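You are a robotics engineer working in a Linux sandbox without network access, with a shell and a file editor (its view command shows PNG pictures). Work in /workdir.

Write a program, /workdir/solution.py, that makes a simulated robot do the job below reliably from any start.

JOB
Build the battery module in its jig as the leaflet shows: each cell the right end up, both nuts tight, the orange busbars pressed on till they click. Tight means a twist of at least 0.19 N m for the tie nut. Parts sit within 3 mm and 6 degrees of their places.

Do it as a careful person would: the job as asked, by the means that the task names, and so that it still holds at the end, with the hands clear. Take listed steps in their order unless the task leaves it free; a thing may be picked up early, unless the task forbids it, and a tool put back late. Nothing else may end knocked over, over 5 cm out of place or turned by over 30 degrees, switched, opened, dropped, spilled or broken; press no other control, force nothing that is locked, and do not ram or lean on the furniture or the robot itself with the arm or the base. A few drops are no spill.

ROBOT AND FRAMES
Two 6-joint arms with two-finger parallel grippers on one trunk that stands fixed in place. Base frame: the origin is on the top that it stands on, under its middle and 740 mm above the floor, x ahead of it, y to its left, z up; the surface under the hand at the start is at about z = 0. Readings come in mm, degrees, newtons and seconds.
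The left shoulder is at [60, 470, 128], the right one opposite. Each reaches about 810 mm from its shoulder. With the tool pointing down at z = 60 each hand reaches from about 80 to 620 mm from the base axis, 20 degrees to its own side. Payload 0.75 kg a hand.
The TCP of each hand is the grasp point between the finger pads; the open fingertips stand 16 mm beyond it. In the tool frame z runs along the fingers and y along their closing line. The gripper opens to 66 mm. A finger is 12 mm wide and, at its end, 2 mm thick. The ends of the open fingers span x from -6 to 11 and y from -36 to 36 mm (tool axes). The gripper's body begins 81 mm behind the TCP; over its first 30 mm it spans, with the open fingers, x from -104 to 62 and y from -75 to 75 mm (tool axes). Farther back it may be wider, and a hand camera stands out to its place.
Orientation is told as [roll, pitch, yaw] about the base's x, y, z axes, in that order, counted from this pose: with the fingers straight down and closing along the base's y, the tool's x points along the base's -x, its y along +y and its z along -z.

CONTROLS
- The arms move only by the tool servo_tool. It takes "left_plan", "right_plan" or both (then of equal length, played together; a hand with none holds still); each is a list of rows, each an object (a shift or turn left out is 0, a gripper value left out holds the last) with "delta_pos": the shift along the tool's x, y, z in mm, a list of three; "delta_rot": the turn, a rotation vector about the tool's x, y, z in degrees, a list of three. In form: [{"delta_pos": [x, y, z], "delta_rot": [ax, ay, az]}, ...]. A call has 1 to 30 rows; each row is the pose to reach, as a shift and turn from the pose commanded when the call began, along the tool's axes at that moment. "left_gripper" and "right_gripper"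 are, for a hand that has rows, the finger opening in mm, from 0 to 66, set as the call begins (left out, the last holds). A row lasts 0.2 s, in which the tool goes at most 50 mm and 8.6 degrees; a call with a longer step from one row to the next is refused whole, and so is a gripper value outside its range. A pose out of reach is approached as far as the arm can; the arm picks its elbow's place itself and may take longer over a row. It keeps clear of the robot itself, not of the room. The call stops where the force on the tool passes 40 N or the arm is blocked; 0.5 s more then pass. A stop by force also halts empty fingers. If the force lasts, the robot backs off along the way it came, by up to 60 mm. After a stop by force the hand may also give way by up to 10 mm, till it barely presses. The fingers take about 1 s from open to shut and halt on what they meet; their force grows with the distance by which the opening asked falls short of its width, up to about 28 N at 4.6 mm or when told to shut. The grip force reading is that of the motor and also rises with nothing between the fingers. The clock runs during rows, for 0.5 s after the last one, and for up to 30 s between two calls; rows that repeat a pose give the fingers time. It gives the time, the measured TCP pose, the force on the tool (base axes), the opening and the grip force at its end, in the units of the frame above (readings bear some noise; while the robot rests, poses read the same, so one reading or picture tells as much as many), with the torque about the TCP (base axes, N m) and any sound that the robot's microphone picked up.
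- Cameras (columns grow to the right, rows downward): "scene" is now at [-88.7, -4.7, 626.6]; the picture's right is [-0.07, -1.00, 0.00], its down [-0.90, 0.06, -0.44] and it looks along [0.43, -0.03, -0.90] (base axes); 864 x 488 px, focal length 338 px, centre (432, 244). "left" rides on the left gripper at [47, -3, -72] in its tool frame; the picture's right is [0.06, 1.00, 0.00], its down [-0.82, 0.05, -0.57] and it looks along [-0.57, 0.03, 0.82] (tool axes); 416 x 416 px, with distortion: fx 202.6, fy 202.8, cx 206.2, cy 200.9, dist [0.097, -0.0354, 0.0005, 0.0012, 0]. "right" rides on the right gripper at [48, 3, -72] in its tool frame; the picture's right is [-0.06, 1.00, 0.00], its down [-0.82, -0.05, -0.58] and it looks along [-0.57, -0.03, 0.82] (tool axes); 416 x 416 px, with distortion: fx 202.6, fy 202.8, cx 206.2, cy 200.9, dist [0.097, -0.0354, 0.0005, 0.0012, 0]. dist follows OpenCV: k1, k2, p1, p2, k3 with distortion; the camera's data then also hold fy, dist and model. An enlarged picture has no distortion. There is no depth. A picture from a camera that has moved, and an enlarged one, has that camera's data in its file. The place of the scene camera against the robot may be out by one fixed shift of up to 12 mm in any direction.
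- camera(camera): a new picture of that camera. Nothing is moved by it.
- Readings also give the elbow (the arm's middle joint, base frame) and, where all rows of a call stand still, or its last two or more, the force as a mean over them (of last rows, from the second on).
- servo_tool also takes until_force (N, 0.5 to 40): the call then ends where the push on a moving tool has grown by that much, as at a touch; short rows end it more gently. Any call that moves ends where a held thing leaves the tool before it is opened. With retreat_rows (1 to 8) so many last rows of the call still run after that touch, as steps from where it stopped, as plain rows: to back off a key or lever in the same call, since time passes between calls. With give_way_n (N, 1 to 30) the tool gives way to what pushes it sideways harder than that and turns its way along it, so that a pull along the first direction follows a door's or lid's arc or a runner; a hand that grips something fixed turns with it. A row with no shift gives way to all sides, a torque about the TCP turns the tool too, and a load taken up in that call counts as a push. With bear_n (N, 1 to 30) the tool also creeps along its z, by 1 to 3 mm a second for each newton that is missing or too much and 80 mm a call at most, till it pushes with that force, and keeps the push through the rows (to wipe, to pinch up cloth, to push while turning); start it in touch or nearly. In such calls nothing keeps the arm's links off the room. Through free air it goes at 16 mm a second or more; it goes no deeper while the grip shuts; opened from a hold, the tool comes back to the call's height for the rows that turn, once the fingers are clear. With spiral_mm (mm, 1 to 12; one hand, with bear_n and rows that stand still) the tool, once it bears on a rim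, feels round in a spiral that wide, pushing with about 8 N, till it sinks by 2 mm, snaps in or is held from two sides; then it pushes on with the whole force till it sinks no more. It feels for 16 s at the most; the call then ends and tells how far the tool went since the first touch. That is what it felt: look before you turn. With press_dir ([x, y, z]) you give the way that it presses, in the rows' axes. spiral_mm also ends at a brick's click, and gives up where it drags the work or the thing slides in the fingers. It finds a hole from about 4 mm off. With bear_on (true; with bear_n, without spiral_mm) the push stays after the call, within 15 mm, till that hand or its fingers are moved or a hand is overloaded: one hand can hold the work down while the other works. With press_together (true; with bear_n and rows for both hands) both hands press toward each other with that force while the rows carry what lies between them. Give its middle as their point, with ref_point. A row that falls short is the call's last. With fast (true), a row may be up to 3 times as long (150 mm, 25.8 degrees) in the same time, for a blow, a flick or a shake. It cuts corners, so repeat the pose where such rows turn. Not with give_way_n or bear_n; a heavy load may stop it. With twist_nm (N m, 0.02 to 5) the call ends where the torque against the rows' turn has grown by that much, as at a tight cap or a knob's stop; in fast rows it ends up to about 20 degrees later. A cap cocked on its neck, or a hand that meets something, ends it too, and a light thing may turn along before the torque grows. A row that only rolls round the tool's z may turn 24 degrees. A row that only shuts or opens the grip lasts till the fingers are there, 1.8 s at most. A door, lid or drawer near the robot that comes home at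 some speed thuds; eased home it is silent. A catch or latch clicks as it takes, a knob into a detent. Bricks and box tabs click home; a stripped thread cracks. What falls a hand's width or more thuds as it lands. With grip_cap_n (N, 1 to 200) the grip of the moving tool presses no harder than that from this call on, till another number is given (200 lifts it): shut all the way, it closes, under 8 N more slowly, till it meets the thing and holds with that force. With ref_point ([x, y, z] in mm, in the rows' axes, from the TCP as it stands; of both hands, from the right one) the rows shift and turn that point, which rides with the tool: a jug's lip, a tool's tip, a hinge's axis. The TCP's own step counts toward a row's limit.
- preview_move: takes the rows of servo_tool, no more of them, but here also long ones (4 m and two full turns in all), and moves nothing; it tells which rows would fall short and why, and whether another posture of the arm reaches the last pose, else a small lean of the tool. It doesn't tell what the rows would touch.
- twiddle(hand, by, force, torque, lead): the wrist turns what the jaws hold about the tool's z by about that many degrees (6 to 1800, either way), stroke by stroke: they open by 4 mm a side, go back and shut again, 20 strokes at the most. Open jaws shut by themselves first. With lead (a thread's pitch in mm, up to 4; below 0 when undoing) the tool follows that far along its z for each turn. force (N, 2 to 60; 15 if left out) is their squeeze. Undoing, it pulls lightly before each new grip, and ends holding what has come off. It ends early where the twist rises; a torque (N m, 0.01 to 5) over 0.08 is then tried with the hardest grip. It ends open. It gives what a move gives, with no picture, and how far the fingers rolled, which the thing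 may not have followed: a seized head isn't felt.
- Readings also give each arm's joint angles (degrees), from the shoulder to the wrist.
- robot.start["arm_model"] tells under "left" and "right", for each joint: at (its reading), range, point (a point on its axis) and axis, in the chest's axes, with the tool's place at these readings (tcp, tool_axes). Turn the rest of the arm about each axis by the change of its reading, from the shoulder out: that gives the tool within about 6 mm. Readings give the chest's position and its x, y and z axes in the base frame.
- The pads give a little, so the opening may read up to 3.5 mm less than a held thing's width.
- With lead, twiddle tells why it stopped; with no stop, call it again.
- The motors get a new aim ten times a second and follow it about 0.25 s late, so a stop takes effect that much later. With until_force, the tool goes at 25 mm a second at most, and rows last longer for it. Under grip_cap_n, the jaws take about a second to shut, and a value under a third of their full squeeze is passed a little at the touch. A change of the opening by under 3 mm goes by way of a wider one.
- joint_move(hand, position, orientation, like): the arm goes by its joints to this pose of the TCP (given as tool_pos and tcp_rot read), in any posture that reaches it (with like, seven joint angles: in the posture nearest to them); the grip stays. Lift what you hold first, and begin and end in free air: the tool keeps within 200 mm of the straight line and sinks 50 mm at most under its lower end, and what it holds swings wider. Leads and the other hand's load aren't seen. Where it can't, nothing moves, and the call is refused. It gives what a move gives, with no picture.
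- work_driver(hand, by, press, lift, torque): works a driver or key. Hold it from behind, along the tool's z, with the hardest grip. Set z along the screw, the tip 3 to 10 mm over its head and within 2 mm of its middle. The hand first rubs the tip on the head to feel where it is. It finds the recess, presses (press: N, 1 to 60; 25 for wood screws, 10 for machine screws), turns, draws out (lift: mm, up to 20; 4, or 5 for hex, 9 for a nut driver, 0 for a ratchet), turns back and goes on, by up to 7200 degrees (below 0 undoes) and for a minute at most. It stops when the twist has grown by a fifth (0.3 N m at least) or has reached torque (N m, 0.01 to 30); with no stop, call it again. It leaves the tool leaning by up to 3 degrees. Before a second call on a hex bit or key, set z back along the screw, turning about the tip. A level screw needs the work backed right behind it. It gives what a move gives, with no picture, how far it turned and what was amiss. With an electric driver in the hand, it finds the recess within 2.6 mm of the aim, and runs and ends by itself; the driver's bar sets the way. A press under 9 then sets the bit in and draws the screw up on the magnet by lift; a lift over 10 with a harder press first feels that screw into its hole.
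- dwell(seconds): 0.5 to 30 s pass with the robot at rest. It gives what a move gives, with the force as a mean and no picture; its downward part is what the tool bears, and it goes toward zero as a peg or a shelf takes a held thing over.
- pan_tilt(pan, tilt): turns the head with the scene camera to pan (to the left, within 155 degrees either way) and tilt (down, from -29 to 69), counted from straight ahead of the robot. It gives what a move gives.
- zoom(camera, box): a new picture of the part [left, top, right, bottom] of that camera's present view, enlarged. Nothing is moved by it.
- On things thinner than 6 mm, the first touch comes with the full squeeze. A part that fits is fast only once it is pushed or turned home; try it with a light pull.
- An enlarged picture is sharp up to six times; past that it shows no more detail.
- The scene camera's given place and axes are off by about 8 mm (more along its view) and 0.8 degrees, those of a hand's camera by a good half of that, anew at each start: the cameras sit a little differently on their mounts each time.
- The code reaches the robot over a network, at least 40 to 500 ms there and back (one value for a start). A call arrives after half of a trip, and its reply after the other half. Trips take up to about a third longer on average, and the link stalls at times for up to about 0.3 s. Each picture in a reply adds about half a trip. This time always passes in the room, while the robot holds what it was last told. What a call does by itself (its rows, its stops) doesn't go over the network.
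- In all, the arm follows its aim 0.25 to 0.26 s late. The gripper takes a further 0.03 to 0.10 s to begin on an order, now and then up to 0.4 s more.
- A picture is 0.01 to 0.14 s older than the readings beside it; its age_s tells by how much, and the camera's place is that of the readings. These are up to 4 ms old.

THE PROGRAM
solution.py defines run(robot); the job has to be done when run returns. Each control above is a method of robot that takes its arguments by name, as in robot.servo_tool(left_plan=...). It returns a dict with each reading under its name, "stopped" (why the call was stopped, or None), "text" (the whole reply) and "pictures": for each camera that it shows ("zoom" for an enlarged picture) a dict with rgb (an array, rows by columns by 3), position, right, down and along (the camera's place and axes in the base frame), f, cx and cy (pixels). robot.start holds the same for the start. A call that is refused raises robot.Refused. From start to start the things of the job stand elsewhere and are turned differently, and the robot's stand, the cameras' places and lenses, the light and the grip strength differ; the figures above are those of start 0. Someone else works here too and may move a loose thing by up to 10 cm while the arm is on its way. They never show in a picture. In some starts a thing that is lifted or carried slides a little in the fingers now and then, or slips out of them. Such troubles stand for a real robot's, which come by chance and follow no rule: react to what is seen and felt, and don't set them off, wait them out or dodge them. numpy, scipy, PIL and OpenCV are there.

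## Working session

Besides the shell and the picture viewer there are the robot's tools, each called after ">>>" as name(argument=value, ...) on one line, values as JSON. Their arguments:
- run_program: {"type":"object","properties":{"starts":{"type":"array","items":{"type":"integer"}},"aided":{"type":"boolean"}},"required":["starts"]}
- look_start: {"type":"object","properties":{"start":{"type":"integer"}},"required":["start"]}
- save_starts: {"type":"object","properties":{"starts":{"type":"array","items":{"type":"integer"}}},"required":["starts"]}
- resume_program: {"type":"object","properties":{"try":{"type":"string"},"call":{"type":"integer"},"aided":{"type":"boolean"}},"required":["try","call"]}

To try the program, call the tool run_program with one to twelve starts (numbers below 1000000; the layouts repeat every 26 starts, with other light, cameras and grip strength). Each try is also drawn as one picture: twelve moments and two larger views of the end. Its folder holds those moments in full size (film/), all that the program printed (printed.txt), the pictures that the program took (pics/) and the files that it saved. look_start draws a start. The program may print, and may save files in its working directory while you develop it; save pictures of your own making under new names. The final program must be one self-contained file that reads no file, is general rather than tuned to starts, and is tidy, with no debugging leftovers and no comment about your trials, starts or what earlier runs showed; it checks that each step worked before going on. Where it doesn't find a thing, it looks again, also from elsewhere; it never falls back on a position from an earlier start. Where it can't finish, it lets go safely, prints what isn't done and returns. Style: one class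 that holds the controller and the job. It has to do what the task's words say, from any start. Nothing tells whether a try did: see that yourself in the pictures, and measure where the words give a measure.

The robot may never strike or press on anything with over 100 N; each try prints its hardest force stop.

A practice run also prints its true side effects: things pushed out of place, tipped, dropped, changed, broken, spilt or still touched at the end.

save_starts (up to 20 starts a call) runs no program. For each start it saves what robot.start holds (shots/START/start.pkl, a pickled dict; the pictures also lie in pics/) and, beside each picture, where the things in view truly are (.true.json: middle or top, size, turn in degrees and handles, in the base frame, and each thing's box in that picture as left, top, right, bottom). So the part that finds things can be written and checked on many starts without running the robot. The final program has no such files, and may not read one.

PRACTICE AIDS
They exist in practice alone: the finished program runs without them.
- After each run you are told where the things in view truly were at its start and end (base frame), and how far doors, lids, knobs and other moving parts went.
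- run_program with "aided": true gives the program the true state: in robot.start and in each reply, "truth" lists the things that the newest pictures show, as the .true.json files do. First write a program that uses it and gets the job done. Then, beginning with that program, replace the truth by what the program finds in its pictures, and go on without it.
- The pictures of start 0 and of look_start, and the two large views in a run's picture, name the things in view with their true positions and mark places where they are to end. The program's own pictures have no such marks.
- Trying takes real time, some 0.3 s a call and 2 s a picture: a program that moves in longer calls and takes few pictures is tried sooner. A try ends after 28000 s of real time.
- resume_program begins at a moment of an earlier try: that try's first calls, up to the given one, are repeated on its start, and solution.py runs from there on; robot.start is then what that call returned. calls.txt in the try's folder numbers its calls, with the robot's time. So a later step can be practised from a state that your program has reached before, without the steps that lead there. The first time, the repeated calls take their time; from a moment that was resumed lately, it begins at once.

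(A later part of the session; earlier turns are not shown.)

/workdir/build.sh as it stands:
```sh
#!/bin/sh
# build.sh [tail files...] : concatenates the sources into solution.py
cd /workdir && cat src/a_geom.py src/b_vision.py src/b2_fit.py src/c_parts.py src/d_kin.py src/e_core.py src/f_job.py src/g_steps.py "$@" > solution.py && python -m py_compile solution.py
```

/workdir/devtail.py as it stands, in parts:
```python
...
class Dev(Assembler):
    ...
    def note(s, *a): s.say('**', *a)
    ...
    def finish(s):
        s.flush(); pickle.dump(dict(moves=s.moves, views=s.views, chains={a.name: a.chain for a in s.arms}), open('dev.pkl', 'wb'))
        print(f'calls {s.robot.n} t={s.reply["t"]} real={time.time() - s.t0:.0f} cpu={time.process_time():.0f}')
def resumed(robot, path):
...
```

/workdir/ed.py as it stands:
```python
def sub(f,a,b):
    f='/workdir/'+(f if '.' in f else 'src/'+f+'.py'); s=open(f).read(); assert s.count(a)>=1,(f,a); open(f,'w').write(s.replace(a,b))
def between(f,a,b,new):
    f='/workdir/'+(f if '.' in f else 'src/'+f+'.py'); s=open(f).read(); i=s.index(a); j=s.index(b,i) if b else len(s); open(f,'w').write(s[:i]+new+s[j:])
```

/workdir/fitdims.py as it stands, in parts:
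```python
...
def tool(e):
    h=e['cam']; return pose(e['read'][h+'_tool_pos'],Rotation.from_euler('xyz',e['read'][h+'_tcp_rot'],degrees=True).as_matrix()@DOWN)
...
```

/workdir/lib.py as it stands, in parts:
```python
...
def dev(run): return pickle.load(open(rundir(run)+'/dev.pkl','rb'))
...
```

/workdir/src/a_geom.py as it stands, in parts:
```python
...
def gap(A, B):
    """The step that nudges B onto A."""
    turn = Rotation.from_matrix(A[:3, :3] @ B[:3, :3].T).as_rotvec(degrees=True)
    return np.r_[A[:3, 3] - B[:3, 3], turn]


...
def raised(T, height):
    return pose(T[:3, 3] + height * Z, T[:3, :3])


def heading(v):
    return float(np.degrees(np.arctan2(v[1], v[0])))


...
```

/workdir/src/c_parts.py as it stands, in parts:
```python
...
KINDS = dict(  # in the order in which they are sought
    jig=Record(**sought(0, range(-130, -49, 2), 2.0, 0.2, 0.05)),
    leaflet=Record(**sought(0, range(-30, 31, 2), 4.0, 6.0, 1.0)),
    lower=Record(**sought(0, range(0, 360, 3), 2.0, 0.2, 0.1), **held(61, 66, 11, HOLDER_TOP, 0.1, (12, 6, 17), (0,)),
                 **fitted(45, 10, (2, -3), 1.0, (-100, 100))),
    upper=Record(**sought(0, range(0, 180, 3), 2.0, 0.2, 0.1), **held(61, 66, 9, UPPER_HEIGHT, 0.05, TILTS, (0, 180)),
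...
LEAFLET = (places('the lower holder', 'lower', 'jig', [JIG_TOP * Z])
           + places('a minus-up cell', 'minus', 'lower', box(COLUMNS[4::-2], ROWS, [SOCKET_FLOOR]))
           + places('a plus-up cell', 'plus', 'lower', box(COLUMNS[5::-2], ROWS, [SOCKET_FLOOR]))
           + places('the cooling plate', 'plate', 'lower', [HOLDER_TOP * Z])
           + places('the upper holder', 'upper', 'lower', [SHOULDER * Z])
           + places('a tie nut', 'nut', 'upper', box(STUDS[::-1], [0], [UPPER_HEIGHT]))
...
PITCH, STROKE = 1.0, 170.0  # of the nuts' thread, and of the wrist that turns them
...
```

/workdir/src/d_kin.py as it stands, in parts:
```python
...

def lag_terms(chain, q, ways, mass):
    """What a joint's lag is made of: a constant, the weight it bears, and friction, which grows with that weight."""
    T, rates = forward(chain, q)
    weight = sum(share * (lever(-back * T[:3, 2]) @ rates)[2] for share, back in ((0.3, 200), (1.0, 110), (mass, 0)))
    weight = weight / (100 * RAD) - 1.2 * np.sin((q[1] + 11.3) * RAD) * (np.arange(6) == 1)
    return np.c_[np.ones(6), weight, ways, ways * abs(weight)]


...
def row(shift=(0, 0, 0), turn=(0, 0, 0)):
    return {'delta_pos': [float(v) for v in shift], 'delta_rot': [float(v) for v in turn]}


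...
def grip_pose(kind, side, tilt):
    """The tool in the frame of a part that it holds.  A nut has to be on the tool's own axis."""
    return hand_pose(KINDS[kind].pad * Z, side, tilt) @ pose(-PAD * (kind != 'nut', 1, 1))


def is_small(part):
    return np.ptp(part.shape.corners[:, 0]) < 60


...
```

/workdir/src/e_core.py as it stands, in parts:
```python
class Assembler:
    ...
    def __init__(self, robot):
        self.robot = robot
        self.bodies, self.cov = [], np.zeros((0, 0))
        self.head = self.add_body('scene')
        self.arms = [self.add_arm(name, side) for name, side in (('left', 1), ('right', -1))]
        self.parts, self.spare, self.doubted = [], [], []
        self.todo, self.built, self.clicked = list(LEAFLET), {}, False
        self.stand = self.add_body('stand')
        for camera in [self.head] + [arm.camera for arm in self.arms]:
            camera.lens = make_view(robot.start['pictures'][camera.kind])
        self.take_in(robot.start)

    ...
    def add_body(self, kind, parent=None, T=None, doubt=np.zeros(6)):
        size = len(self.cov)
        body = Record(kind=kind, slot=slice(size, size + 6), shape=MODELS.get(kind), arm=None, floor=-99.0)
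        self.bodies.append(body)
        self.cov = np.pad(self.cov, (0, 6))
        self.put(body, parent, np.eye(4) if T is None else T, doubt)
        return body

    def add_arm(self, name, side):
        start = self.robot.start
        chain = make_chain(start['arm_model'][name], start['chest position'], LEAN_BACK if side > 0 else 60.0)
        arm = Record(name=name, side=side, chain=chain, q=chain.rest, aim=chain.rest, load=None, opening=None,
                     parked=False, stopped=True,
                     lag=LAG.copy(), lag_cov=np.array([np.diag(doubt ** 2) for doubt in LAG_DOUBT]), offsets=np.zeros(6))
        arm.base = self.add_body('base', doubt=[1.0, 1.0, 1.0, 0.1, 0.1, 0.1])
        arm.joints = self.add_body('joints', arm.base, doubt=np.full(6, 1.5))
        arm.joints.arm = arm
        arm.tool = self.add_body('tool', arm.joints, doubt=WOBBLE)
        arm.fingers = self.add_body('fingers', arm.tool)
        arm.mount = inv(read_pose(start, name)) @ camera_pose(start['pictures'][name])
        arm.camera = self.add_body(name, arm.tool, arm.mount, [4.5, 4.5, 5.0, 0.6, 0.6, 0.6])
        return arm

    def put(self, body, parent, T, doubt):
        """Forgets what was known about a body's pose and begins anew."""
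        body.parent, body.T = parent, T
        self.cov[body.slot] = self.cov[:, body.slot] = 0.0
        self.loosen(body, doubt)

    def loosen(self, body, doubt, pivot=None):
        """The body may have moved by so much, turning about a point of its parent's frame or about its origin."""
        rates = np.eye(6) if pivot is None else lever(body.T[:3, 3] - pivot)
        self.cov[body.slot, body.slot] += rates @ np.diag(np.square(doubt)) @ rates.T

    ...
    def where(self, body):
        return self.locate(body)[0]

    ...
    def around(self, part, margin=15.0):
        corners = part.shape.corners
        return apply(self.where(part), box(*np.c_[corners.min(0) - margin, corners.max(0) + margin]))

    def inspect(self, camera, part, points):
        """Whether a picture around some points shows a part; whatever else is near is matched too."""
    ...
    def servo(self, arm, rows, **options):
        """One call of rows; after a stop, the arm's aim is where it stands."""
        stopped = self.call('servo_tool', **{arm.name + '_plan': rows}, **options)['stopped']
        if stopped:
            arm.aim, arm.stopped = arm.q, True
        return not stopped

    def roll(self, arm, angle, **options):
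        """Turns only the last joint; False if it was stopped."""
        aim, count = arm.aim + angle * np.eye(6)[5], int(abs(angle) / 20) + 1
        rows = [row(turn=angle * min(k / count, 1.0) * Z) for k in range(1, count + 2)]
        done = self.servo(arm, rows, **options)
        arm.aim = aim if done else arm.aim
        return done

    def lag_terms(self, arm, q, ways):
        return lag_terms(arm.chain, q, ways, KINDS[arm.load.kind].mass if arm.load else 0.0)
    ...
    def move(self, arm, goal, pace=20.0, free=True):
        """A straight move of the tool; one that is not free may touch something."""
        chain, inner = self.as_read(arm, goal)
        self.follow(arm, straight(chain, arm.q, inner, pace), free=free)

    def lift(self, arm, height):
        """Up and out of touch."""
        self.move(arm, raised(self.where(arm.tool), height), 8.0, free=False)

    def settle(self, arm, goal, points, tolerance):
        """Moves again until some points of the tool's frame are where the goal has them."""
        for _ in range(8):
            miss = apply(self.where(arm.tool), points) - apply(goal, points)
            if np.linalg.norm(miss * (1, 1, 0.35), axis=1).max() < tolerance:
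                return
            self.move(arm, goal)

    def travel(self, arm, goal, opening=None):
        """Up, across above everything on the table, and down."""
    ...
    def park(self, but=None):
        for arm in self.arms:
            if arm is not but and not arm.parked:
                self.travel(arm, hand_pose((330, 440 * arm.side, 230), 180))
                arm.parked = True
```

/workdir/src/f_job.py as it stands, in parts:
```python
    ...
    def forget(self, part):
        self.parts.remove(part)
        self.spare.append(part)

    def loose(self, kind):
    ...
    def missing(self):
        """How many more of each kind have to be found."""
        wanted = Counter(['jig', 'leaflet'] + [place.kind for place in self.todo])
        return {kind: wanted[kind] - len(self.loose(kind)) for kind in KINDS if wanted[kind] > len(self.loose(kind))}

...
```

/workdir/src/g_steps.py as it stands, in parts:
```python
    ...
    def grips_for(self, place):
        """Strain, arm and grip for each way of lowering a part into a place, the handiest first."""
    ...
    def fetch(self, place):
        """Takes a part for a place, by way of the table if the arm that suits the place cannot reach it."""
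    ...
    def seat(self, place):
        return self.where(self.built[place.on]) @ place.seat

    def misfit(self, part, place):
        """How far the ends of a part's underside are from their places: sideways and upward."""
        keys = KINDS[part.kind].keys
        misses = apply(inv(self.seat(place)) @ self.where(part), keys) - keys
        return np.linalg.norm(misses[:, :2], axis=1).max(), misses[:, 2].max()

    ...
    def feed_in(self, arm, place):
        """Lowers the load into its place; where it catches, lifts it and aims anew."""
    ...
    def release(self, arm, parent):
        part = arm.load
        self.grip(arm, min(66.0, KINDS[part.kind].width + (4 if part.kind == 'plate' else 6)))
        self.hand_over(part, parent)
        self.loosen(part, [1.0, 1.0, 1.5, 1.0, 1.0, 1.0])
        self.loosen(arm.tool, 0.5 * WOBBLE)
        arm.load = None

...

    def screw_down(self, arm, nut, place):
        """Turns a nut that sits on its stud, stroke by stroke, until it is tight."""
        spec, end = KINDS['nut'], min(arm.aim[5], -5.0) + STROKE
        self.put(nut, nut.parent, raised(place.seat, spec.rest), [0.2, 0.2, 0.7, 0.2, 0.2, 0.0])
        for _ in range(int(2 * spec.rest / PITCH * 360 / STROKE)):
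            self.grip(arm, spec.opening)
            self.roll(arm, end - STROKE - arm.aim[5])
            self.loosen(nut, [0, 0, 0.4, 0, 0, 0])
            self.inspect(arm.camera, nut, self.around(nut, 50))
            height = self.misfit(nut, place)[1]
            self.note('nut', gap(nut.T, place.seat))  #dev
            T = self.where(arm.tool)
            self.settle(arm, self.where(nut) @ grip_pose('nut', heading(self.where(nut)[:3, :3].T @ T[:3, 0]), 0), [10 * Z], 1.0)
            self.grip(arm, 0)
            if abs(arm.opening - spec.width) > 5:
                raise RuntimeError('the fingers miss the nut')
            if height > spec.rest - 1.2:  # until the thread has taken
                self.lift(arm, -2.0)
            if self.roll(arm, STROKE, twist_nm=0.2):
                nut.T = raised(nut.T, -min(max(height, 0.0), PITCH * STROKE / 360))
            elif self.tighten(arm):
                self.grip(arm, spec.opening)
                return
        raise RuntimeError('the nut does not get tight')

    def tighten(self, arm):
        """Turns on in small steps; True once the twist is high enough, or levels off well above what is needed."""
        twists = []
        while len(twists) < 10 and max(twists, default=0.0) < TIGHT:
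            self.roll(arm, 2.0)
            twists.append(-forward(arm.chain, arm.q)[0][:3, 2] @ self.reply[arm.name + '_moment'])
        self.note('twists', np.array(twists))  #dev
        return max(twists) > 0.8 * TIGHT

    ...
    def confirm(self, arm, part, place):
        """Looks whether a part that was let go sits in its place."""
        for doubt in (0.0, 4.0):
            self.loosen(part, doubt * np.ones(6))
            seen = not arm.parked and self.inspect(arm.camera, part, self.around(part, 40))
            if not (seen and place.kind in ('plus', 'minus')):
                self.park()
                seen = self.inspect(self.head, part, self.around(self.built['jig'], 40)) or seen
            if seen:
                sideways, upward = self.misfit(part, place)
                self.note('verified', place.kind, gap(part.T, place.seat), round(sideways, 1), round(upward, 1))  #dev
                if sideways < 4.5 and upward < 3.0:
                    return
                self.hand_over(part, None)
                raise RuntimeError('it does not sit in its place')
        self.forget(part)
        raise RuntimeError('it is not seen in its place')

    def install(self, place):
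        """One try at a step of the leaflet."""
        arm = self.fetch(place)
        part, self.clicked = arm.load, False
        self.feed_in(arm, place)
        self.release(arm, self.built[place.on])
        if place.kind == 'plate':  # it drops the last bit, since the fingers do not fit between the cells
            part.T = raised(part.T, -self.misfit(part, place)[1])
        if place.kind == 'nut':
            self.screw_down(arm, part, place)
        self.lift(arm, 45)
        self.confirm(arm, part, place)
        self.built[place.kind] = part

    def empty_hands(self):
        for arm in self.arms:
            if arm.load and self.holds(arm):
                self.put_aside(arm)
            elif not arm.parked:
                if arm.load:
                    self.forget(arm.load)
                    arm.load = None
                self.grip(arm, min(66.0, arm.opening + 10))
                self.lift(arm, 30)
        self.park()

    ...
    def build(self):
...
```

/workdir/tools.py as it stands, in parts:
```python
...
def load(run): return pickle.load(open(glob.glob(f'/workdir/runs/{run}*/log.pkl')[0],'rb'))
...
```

```bash
cd /workdir && python - <<'EOF'
from lib import *
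s=pickle.load(open('shots/1/start.pkl','rb'))
for n in ('left','right'): print(n,s['arm_model'][n]['range'],s['arm_model'][n]['at'])
print([ (k,v) for k,v in s.items() if 'allow' in k])
D=dev('026')
for c in D['views']:
    if 540<c['n']<564: print(c['n'],c['q'])
import glob
for f in sorted(glob.glob('runs/012*/cp_*.pkl')+glob.glob('runs/02*/cp_*.pkl')):
    n,st,rep=pickle.load(open(f,'rb')); print(f,[(k[:5],v,rep[k.split()[0]+'_joint angles']) for k,v in rep.items() if 'allow' in k])
EOF
```

```text
left [[-175.0, 175.0], [-104.0, 70.0], [0.0, 0.0], [2.0, 178.0], [-175.0, 175.0], [-105.0, 126.0], [-175.0, 175.0]] [18.03, -10.22, 0.0, 99.46, 0.09, 91.31, 17.96]
right [[-175.0, 175.0], [-104.0, 70.0], [0.0, 0.0], [2.0, 178.0], [-175.0, 175.0], [-105.0, 126.0], [-175.0, 175.0]] [0.06, -3.89, 0.0, 99.01, -0.11, 85.46, -0.2]
[]
542 {'left': array([82.47, 40.69, 59.26, -1.04, 80.35,  0.97]), 'right': array([  5.94, -16.83, 107.49,   0.32,  89.57,   4.1 ])}
544 {'left': array([ 55.19,   4.55,  99.82,  -0.51,  76.1 , -36.75]), 'right': array([  5.96, -16.83, 107.48,   0.32,  89.57,   4.02])}
546 {'left': array([ 54.3 ,   4.66, 103.79,   0.69,  70.78, -40.53]), 'right': array([  5.96, -16.83, 107.46,   0.32,  89.59,   4.02])}
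554 {'left': array([ 54.67,   5.41, 105.2 ,   0.24,  68.76, -39.37]), 'right': array([  5.91, -16.83, 107.45,   0.42,  89.6 ,   3.96])}
561 {'left': array([ 55.89,   6.03, 104.8 ,  -1.79,  68.98,  -3.64]), 'right': array([  5.91, -16.9 , 107.51,   0.41,  89.51,   3.97])}
runs/012_start0/cp_lower.pkl [('right', [160.0, -180.0], [5.7, -16.1, 0.0, 106.6, 1.5, 90.3, 9.8])]
runs/012_start0/cp_minus.pkl [('left ', [130.0, -210.0], [58.6, 19.6, 0.0, 85.1, 12.5, 59.8, -39.0])]
runs/012_start0/cp_setup.pkl [('right', [160.0, -180.0], [5.6, -15.4, 0.0, 106.5, 1.0, 89.8, 9.3])]
runs/012_start1/cp_lower.pkl [('right', [170.0, -180.0], [6.2, -15.7, 0.0, 106.4, -0.1, 89.7, 4.3])]
runs/012_start1/cp_minus.pkl [('left ', [130.0, -210.0], [54.8, 7.2, 0.0, 100.8, 3.8, 62.5, -36.5])]
runs/012_start1/cp_plus.pkl [('left ', [140.0, -200.0], [56.5, 12.5, 0.0, 93.6, 4.4, 66.0, -33.7])]
runs/012_start1/cp_setup.pkl [('right', [170.0, -180.0], [6.1, -15.4, 0.0, 106.4, -0.1, 89.6, 4.3])]
runs/012_start11/cp_lower.pkl [('right', [170.0, -170.0], [6.8, -15.7, 0.0, 106.3, -0.6, 88.5, 3.7])]
runs/012_start11/cp_minus.pkl [('left ', [130.0, -220.0], [60.4, 8.8, 0.0, 104.4, 25.9, 41.1, -45.8])]
runs/012_start11/cp_plus.pkl [('left ', [140.0, -210.0], [63.6, 15.0, 0.0, 94.1, 17.8, 47.5, -35.0])]
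runs/012_start11/cp_setup.pkl [('right', [170.0, -170.0], [6.5, -15.7, 0.0, 106.7, -0.7, 88.4, 3.2])]
runs/012_start2/cp_lower.pkl [('right', [170.0, -170.0], [5.6, -16.1, 0.0, 106.9, 2.4, 90.0, 2.2])]
runs/012_start2/cp_minus.pkl [('left ', [140.0, -210.0], [63.9, 11.2, 0.0, 99.4, 13.3, 46.8, -34.3])]
runs/012_start2/cp_plus.pkl [('left ', [140.0, -200.0], [64.7, 15.5, 0.0, 93.4, 14.7, 47.8, -33.5])]
runs/012_start2/cp_setup.pkl [('right', [170.0, -170.0], [6.3, -16.4, 0.0, 107.3, 1.9, 89.7, 3.0])]
runs/021_start1/cp_nut_down.pkl [('right', [100.0, -250.0], [71.8, 58.3, 0.0, 19.5, 0.3, 77.8, 74.9])]
runs/023_start1/cp_nut_down.pkl [('right', [200.0, -140.0], [62.5, 25.5, 0.0, 75.9, 1.4, 79.6, -30.7])]
runs/023_start1/cp_nut_on.pkl [('right', [200.0, -140.0], [62.8, 24.1, 0.0, 77.5, 1.0, 77.7, -29.5])]
runs/025_start1/cp_bus_over0.pkl [('left ', [140.0, -200.0], [62.3, 20.9, 0.0, 81.7, 0.7, 75.1, -29.1])]
runs/025_start1/cp_bus_over52.pkl [('right', [200.0, -140.0], [64.9, 32.0, 0.0, 63.7, 2.8, 79.4, -27.8])]
runs/026_start1/cp_16.pkl [('right', [170.0, -180.0], [6.3, -16.0, 0.0, 106.9, 0.4, 89.8, 4.9])]
```

```bash
cd /workdir && cp solution.py /tmp/keep.py && cat > solution.py <<'EOF'
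def run(robot):
    print(robot.start['left_joint angles'], robot.start['t'])
    rows=[{'delta_pos':[0,0,0],'delta_rot':[0,0,170*min(k/9,1)]} for k in range(1,11)]
    r=robot.servo_tool(left_plan=rows,twist_nm=0.2); print(r['text'])
    r=robot.servo_tool(left_plan=[{'delta_pos':[0,0,0],'delta_rot':[0,0,0]}]*3,left_gripper=38); print(r['left_joint angles'],r['t'])
EOF
```

```text
(no output)
```

>>> resume_program(try="026_start1", call=557)

```text
start 1: the program ran to its end; ended at 876 s after 2 calls; force stops 0; side effects: none; picture: runs/027_start1/film.png
truly, at the start (base frame, mm): lower cell holder middle [86.0, -235.0, 47.0], turned -106.0 degrees; cooling plate middle [115.0, 138.0, 21.0], turned -82.0 degrees; upper cell holder middle [308.0, -268.0, 7.0], turned 109.0 degrees; module cell middle [397.0, 362.0, 39.0], turned -77.0 degrees; module cell middle [342.0, 395.0, 39.0], turned -30.0 degrees; module cell middle [362.0, 309.0, 39.0], turned 17.0 degrees; module cell middle [431.0, 415.0, 39.0], turned 64.0 degrees; module cell middle [461.0, 287.0, 39.0], turned 111.0 degrees; module cell middle [371.0, 266.0, 39.0], turned 158.0 degrees; module cell middle [416.0, 276.0, 39.0], turned -155.0 degrees; module cell middle [352.0, 352.0, 39.0], turned -108.0 degrees; module cell middle [406.0, 319.0, 39.0], turned -61.0 degrees; module cell middle [441.0, 372.0, 39.0], turned -14.0 degrees; module cell middle [387.0, 405.0, 39.0], turned 33.0 degrees; module cell middle [451.0, 329.0, 39.0], turned 80.0 degrees; insulated busbar middle [408.0, 143.0, 17.0], turned -91.0 degrees
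truly, at the end (base frame, mm): lower cell holder middle [272.0, 60.0, 57.0], turned -90.0 degrees; cooling plate middle [272.0, 61.0, 53.0], turned -90.0 degrees; upper cell holder middle [272.0, 60.0, 82.0], turned 90.0 degrees; module cell middle [254.0, 125.0, 49.0], turned -3.0 degrees; module cell middle [254.0, 73.0, 49.0], turned 40.0 degrees; module cell middle [254.0, 21.0, 49.0], turned 110.0 degrees; module cell middle [254.0, -6.0, 49.0], turned 134.0 degrees; module cell middle [254.0, 47.0, 49.0], turned -179.0 degrees; module cell middle [254.0, 98.0, 49.0], turned -36.0 degrees; insulated busbar middle [408.0, 143.0, 17.0], turned -91.0 degrees; insulated busbar middle [407.0, 63.0, 17.0], turned -91.0 degrees; insulated busbar middle [406.0, -17.0, 17.0], turned -91.0 degrees; tie nut middle [271.0, -46.0, 97.0], turned -96.0 degrees; busbar tray middle [407.0, 63.0, 4.0], turned -91.0 degrees; graded cell tray middle [402.0, 341.0, 12.0], turned -77.0 degrees; leaflet middle [619.0, 53.0, 133.0], turned -89.0 degrees
[55.6, 5.9, 0.0, 104.4, -1.3, 69.5, -37.8] 872.1
t: 874.3
left_tool_pos: [274.1, 163.5, 116.7]
left_tcp_rot: [-1.2, 0.7, 128.7]
left_force: [1.3, -0.9, 5.8]
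left_moment: [0.08, 0.12, 0.08]
left_grip_width: 24.2
left_grasp_force: 26.1
left_joint angles: [55.7, 5.9, 0.0, 104.4, -1.3, 69.0, -175.2]
left_elbow: [111.7, 399.1, 418.7]
left hand out of reach, approached as far as the arm can: row 8 (row 8: joint 6 at its end (1 is at the shoulder); short by 1.0 mm and 13.0 degrees)
right_tool_pos: [327.9, -440.4, 230.0]
right_tcp_rot: [0.3, 0.1, 1.8]
right_force: [1.0, -0.3, 0.3]
right_moment: [-0.01, 0.01, 0.0]
right_grip_width: 32.0
right_grasp_force: 0.1
right_joint angles: [6.1, -16.9, 0.0, 107.4, 0.3, 89.6, 4.3]
right_elbow: [31.2, -473.1, 429.8]
left joints allow a turn about the tool's z of: [0.0, -350.0]
chest position: [-0.1, 0.1, 128.1]
chest axes: [[1.0, 0.0, 0.0], [0.0, 1.0, 0.0], [0.0, 0.0, 1.0]]
head pan, tilt: [-0.1, 62.0]
[55.7, 5.9, 0.0, 104.4, -1.3, 69.0, -175.2] 876.5
```

```bash
cd /workdir && python - <<'EOF'
from ed import *
sub('e_core', """        arm.base = self.add_body(""", """        arm.sense = np.sign(chain.axes[5] @ chain.tool[:3, 2])  # of the last joint, about the tool's z
        arm.base = self.add_body(""")
between('e_core', "    def roll(", "    def lag_terms(", '''    def roll(self, arm, angle, **options):
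        """Turns the tool about its z with the last joint alone; False if it was stopped."""
        aim, count = arm.aim + arm.sense * angle * np.eye(6)[5], int(abs(angle) / 20) + 1
        rows = [row(turn=angle * min(k / count, 1.0) * Z) for k in range(1, count + 2)]
        done = self.servo(arm, rows, **options)
        arm.aim = aim if done else arm.aim
        return done

''')
sub('e_core', "self.todo, self.built, self.clicked = list(LEAFLET), {}, False", "self.todo, self.built, self.placed, self.clicked = list(LEAFLET), {}, None, False")
between('g_steps', "    def screw_down(", "    def tighten(", '''    def screw_down(self, nut, place):
        """Turns a nut that sits on its stud, stroke by stroke, until it is tight."""
        spec, arm = KINDS['nut'], self.grips_for(place)[0][1]
        self.put(nut, nut.parent, raised(place.seat, self.misfit(nut, place)[1]), [0.2, 0.2, 1.0, 0.2, 0.2, 0.0])
        behind = heading(arm.chain.points[0] - self.seat(place)[:3, 3])
        grip = grip_pose('nut', behind + STROKE / 2 - heading(self.seat(place)[:3, 0]), 0)
        self.park(but=arm)
        self.travel(arm, raised(self.where(nut) @ grip, 22), spec.opening)
        if not self.inspect(arm.camera, nut, self.around(nut, 50)):
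            self.forget(nut)
            raise RuntimeError('it is not on its stud')
        self.settle(arm, raised(self.where(nut) @ grip, 22), [16 * Z], 1.5)
        self.move(arm, self.where(nut) @ grip, 6.0, free=False)
        for _ in range(int(2 * spec.rest / PITCH * 360 / STROKE)):
            self.settle(arm, self.where(nut) @ grip, [10 * Z], 1.0)
            start, height = arm.aim[5], self.misfit(nut, place)[1]
            self.grip(arm, 0)
            if abs(arm.opening - spec.width) > 5:
                raise RuntimeError('the fingers miss it')
            if height > spec.rest - 1.2:  # a light push until the thread has taken
                self.lift(arm, -2.0)
            tight = not self.roll(arm, STROKE, twist_nm=0.2) and self.tighten(arm)
            self.grip(arm, spec.opening)
            self.roll(arm, arm.sense * (start - arm.aim[5]))
            nut.T = raised(nut.T, -np.clip(height, 0.0, PITCH * STROKE / 360))
            self.loosen(nut, [0, 0, 0.4, 0, 0, 0])
            self.inspect(arm.camera, nut, self.around(nut, 50))
            self.note('nut', gap(nut.T, place.seat))  #dev
            if tight:
                self.lift(arm, 45)
                if self.misfit(nut, place)[1] > 2.5:
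                    raise RuntimeError('it binds before it is down')
                return
        raise RuntimeError('it does not get tight')

''')
between('g_steps', "    def install(", "    def empty_hands(", '''    def install(self, place):
        """One try at a step of the leaflet; a nut that already sits on its stud stays there."""
        if self.placed not in self.parts:
            arm = self.fetch(place)
            part, self.clicked = arm.load, False
            self.feed_in(arm, place)
            self.release(arm, self.built[place.on])
            if place.kind == 'plate':  # it drops the last bit, since the fingers do not fit between the cells
                part.T = raised(part.T, -self.misfit(part, place)[1])
            self.lift(arm, 45)
            self.confirm(arm, part, place)
            self.placed = part
        if place.kind == 'nut':
            self.screw_down(self.placed, place)
        self.built[place.kind], self.placed = self.placed, None

''')
sub('g_steps', "if not (seen and place.kind in ('plus', 'minus')):", "if not (seen and is_small(part)):")
sub('g_steps', "upward < 3.0:", "upward < KINDS[part.kind].rest + 3.0:")
sub('f_job', """        self.parts.remove(part)
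""", """        self.parts.remove(part)
        self.placed = None if part is self.placed else self.placed
""")
sub('g_steps', "if self.placed not in self.parts:", "if not self.placed:")
sub('f_job', "[place.kind for place in self.todo])", "[place.kind for place in self.todo[bool(self.placed):]])")
EOF
cat > x3.py <<'EOF'
def run(robot):
    s = resumed(robot, '/workdir/runs/026_start1/cp_16.pkl')
    s.placed = None
    for a in s.arms: a.sense = np.sign(a.chain.axes[5] @ a.chain.tool[:3, 2])
    try:
        s.build()
    finally:
        s.finish()
EOF
./build.sh devtail.py x3.py
```

```text
(no output)
```

>>> resume_program(try="026_start1", call=511)

```text
start 1: the program ran to its end; ended at 1157 s after 233 calls; force stops 0; side effects: none; picture: runs/028_start1/film.png
truly, at the start (base frame, mm): lower cell holder middle [86.0, -235.0, 47.0], turned -106.0 degrees; cooling plate middle [115.0, 138.0, 21.0], turned -82.0 degrees; upper cell holder middle [308.0, -268.0, 7.0], turned 109.0 degrees; module cell middle [397.0, 362.0, 39.0], turned -77.0 degrees; module cell middle [342.0, 395.0, 39.0], turned -30.0 degrees; module cell middle [362.0, 309.0, 39.0], turned 17.0 degrees; module cell middle [431.0, 415.0, 39.0], turned 64.0 degrees; module cell middle [461.0, 287.0, 39.0], turned 111.0 degrees; module cell middle [371.0, 266.0, 39.0], turned 158.0 degrees; module cell middle [416.0, 276.0, 39.0], turned -155.0 degrees; module cell middle [352.0, 352.0, 39.0], turned -108.0 degrees; module cell middle [406.0, 319.0, 39.0], turned -61.0 degrees; module cell middle [441.0, 372.0, 39.0], turned -14.0 degrees; module cell middle [387.0, 405.0, 39.0], turned 33.0 degrees; module cell middle [451.0, 329.0, 39.0], turned 80.0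 degrees; insulated busbar middle [408.0, 143.0, 17.0], turned -91.0 degrees
truly, at the end (base frame, mm): lower cell holder middle [272.0, 60.0, 57.0], turned -90.0 degrees; cooling plate middle [272.0, 61.0, 53.0], turned -90.0 degrees; upper cell holder middle [272.0, 60.0, 82.0], turned 90.0 degrees; module cell middle [254.0, 125.0, 49.0], turned -3.0 degrees; module cell middle [290.0, -5.0, 49.0], turned -55.0 degrees; module cell middle [254.0, 73.0, 49.0], turned 39.0 degrees; module cell middle [254.0, 21.0, 49.0], turned 110.0 degrees; module cell middle [254.0, -6.0, 49.0], turned 134.0 degrees; module cell middle [254.0, 47.0, 49.0], turned -179.0 degrees; module cell middle [255.0, 98.0, 49.0], turned -36.0 degrees; insulated busbar middle [273.0, 112.0, 97.0], turned -90.0 degrees; insulated busbar middle [272.0, 60.0, 97.0], turned -90.0 degrees; insulated busbar middle [272.0, 8.0, 97.0], turned -91.0 degrees; tie nut middle [271.0, -46.0, 97.0], turned -96.0 degrees; tie nut middle [273.0, 166.0, 97.0], turned 33.0 degrees; graded cell tray middle [402.0, 341.0, 12.0], turned -77.0 degrees
The module is built.
calls 744 t=1157.3 real=337 cpu=13
```

```bash
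cd /workdir; ls; wc -l src/*.py; cat build.sh; cat x2.py; cat lg.sh; ./lg.sh 028 | grep '\*\*' | head -80
```

```text
__pycache__
build.sh
dev.py
devtail.py
ed.py
fd.py
fitdims.py
kin.py
lg.sh
lib.py
mont.py
old
pics
runs
shots
solution.py
src
start0
t1.py
t10.py
t11.py
t12.py
t13.py
t14.py
t15.py
t16.py
t17.py
t18.py
t19.py
t2.pkl
t2.py
t20.py
t21.py
t3.py
t4.py
t5.py
t6.py
t7.py
t8.py
t9.py
tools.py
vlog.py
x1.py
x2.py
x3.py
   88 src/a_geom.py
   65 src/b2_fit.py
  215 src/b_vision.py
  166 src/c_parts.py
  134 src/d_kin.py
  297 src/e_core.py
  115 src/f_job.py
  326 src/g_steps.py
 1406 total
#!/bin/sh
# build.sh [tail files...] : concatenates the sources into solution.py
cd /workdir && cat src/a_geom.py src/b_vision.py src/b2_fit.py src/c_parts.py src/d_kin.py src/e_core.py src/f_job.py src/g_steps.py "$@" > solution.py && python -m py_compile solution.py
def run(robot):
    s = Dev(robot)
    try:
        s.build()
    finally:
        s.finish()
#!/bin/sh
# lg.sh run [from] [to] : compact log
f=$(ls -d /workdir/runs/$1* | head -1)/log.txt
awk -v a=${2:-0} -v b=${3:-99999} '{n=substr($1,2)+0; if(n>=a&&n<=b)print}' $f | cut -c1-175
[511] ** choice nut right 5654.7 0.7 320 [ 0.  0. 21.  0.  0. -0.]
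[511] ** choice nut right 0.2 0.0 200 [  3.42  -0.    20.4   31.26  -0.   177.27]
[517] ** gripped 24.9 25.9 [-0.23 -0.4  -1.72  0.02  0.14 -0.09]
[519] ** in hand [  3.46   0.03  18.87  31.14   0.03 177.22] 24.9
[521] ** aside [136. 126.   0.] 0.05390635939884652 213
[527] ** choice nut left 0.7 0.7 20 [ 0.  0. 21.  0.  0. -0.]
[539] ** gripped 25.2 26.2 [-0.52 -0.38  0.26 -0.05 -0.01  0.28]
[541] ** in hand [-0.12  0.   19.93  0.07  2.19  0.29] 25.2
[543] ** in hand [ 0.35 -0.1  19.31  0.08  3.51  0.06] 25.2
[546] ** in hand [ 0.42 -0.04 19.15 -0.47  3.37  0.37] 25.2
[551] ** lowered 3 [ 0.62 -0.27  6.92  0.13 -0.33 -0.78]
[554] ** verified nut [-1.48 -0.32  8.85 -0.21  0.04 -0.54] 1.5 8.9
[564] ** nut [ 0.21 -0.19  6.69 -0.04 -0.02  0.  ]
[572] ** nut [ 0.27 -0.21  6.05 -0.05 -0.05  0.  ]
[578] ** nut [ 0.35 -0.25  5.64 -0.1  -0.05  0.  ]
[586] ** nut [ 0.39 -0.26  5.05 -0.11 -0.1  -0.  ]
[593] ** nut [ 0.42 -0.3   4.75 -0.13 -0.14 -0.  ]
[598] ** nut [ 0.43 -0.33  4.28 -0.15 -0.15 -0.  ]
[604] ** nut [ 0.45 -0.38  4.11 -0.19 -0.17  0.  ]
[610] ** nut [ 0.46 -0.42  3.68 -0.24 -0.18  0.  ]
[617] ** nut [ 0.49 -0.45  3.2  -0.27 -0.2   0.  ]
[623] ** nut [ 0.51 -0.48  2.82 -0.29 -0.24  0.  ]
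[629] ** nut [ 0.53 -0.51  2.13 -0.31 -0.27 -0.  ]
[634] ** nut [ 0.52 -0.51  1.36 -0.32 -0.28 -0.  ]
[646] ** twists [0.22 0.24 0.21 0.3  0.26 0.22 0.03 0.23 0.13 0.11]
[649] ** nut [ 0.52 -0.51  0.69 -0.3  -0.3  -0.  ]
[663] ** twists [0.2  0.18 0.16 0.17 0.24 0.24 0.13 0.33 0.51]
[666] ** nut [ 0.52 -0.5   0.67 -0.3  -0.32 -0.  ]
[667] ** choice busbar left 1.8 0.7 180 [ 1.08 -0.   28.25 -0.   -8.   -0.  ]
[676] ** gripped 35.1 25.6 [ 0.72  0.73  0.06  0.12  0.05 -0.38]
[678] ** in hand [ 2.45  0.01 28.94  0.69  7.64 -0.12] 35.1
[680] ** in hand [ 2.44  0.11 29.52  0.39  8.66 -0.11] 35.1
[683] ** in hand [ 2.25  0.16 29.8   0.25  8.5  -0.19] 35.1
[685] ** pressed -3 [ 1.71  0.55  1.91  0.04 -0.64  0.03]
[686] ** pressed -8 [ 2.91 -0.17 -1.59  0.14 -0.73  0.06]
[691] ** verified busbar [ 0.5  -0.01 -1.36  0.12  1.53  0.3 ] 0.5 -1.0
[691] ** choice busbar left 1.5 0.6 180 [ 1.08 -0.   28.25 -0.   -8.   -0.  ]
[699] ** gripped 35.0 25.9 [ 0.13  0.33  0.29  0.09 -0.04 -0.11]
[701] ** in hand [ 3.29  0.06 28.22  0.78  7.38  0.05] 35.0
[703] ** in hand [ 3.22  0.21 28.74  0.03  8.2  -0.11] 35.0
[706] ** in hand [ 3.13  0.2  28.87  0.1   8.12 -0.08] 35.0
[713] ** pressed -3 [ 2.   -0.11  1.26  0.07 -0.51  0.12]
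[714] ** pressed -8 [ 2.75  0.43 -1.72  0.46 -1.11  0.11]
[719] ** verified busbar [ 0.77  0.18 -1.71  0.21  1.22  0.4 ] 0.8 -1.4
[719] ** choice busbar right 1.4 0.6 180 [ -1.08   0.    28.25  12.56  -0.   179.56]
[727] ** gripped 34.6 26.0 [ 0.73  0.02 -1.29  0.   -0.03  0.13]
[729] ** in hand [   5.11   -0.07   27.54  -14.36   -0.2  -179.18] 34.6
[731] ** in hand [   4.72   -0.08   27.99  -13.98   -0.02 -179.17] 34.6
[734] ** in hand [   4.58   -0.08   28.2   -13.89    0.13 -179.18] 34.6
[736] ** pressed -3 [-0.58 -0.3  -2.09  0.02  0.46 -0.13]
[741] ** verified busbar [-1.02  0.11 -1.1  -0.05 -0.33 -0.37] 1.0 -1.0
```

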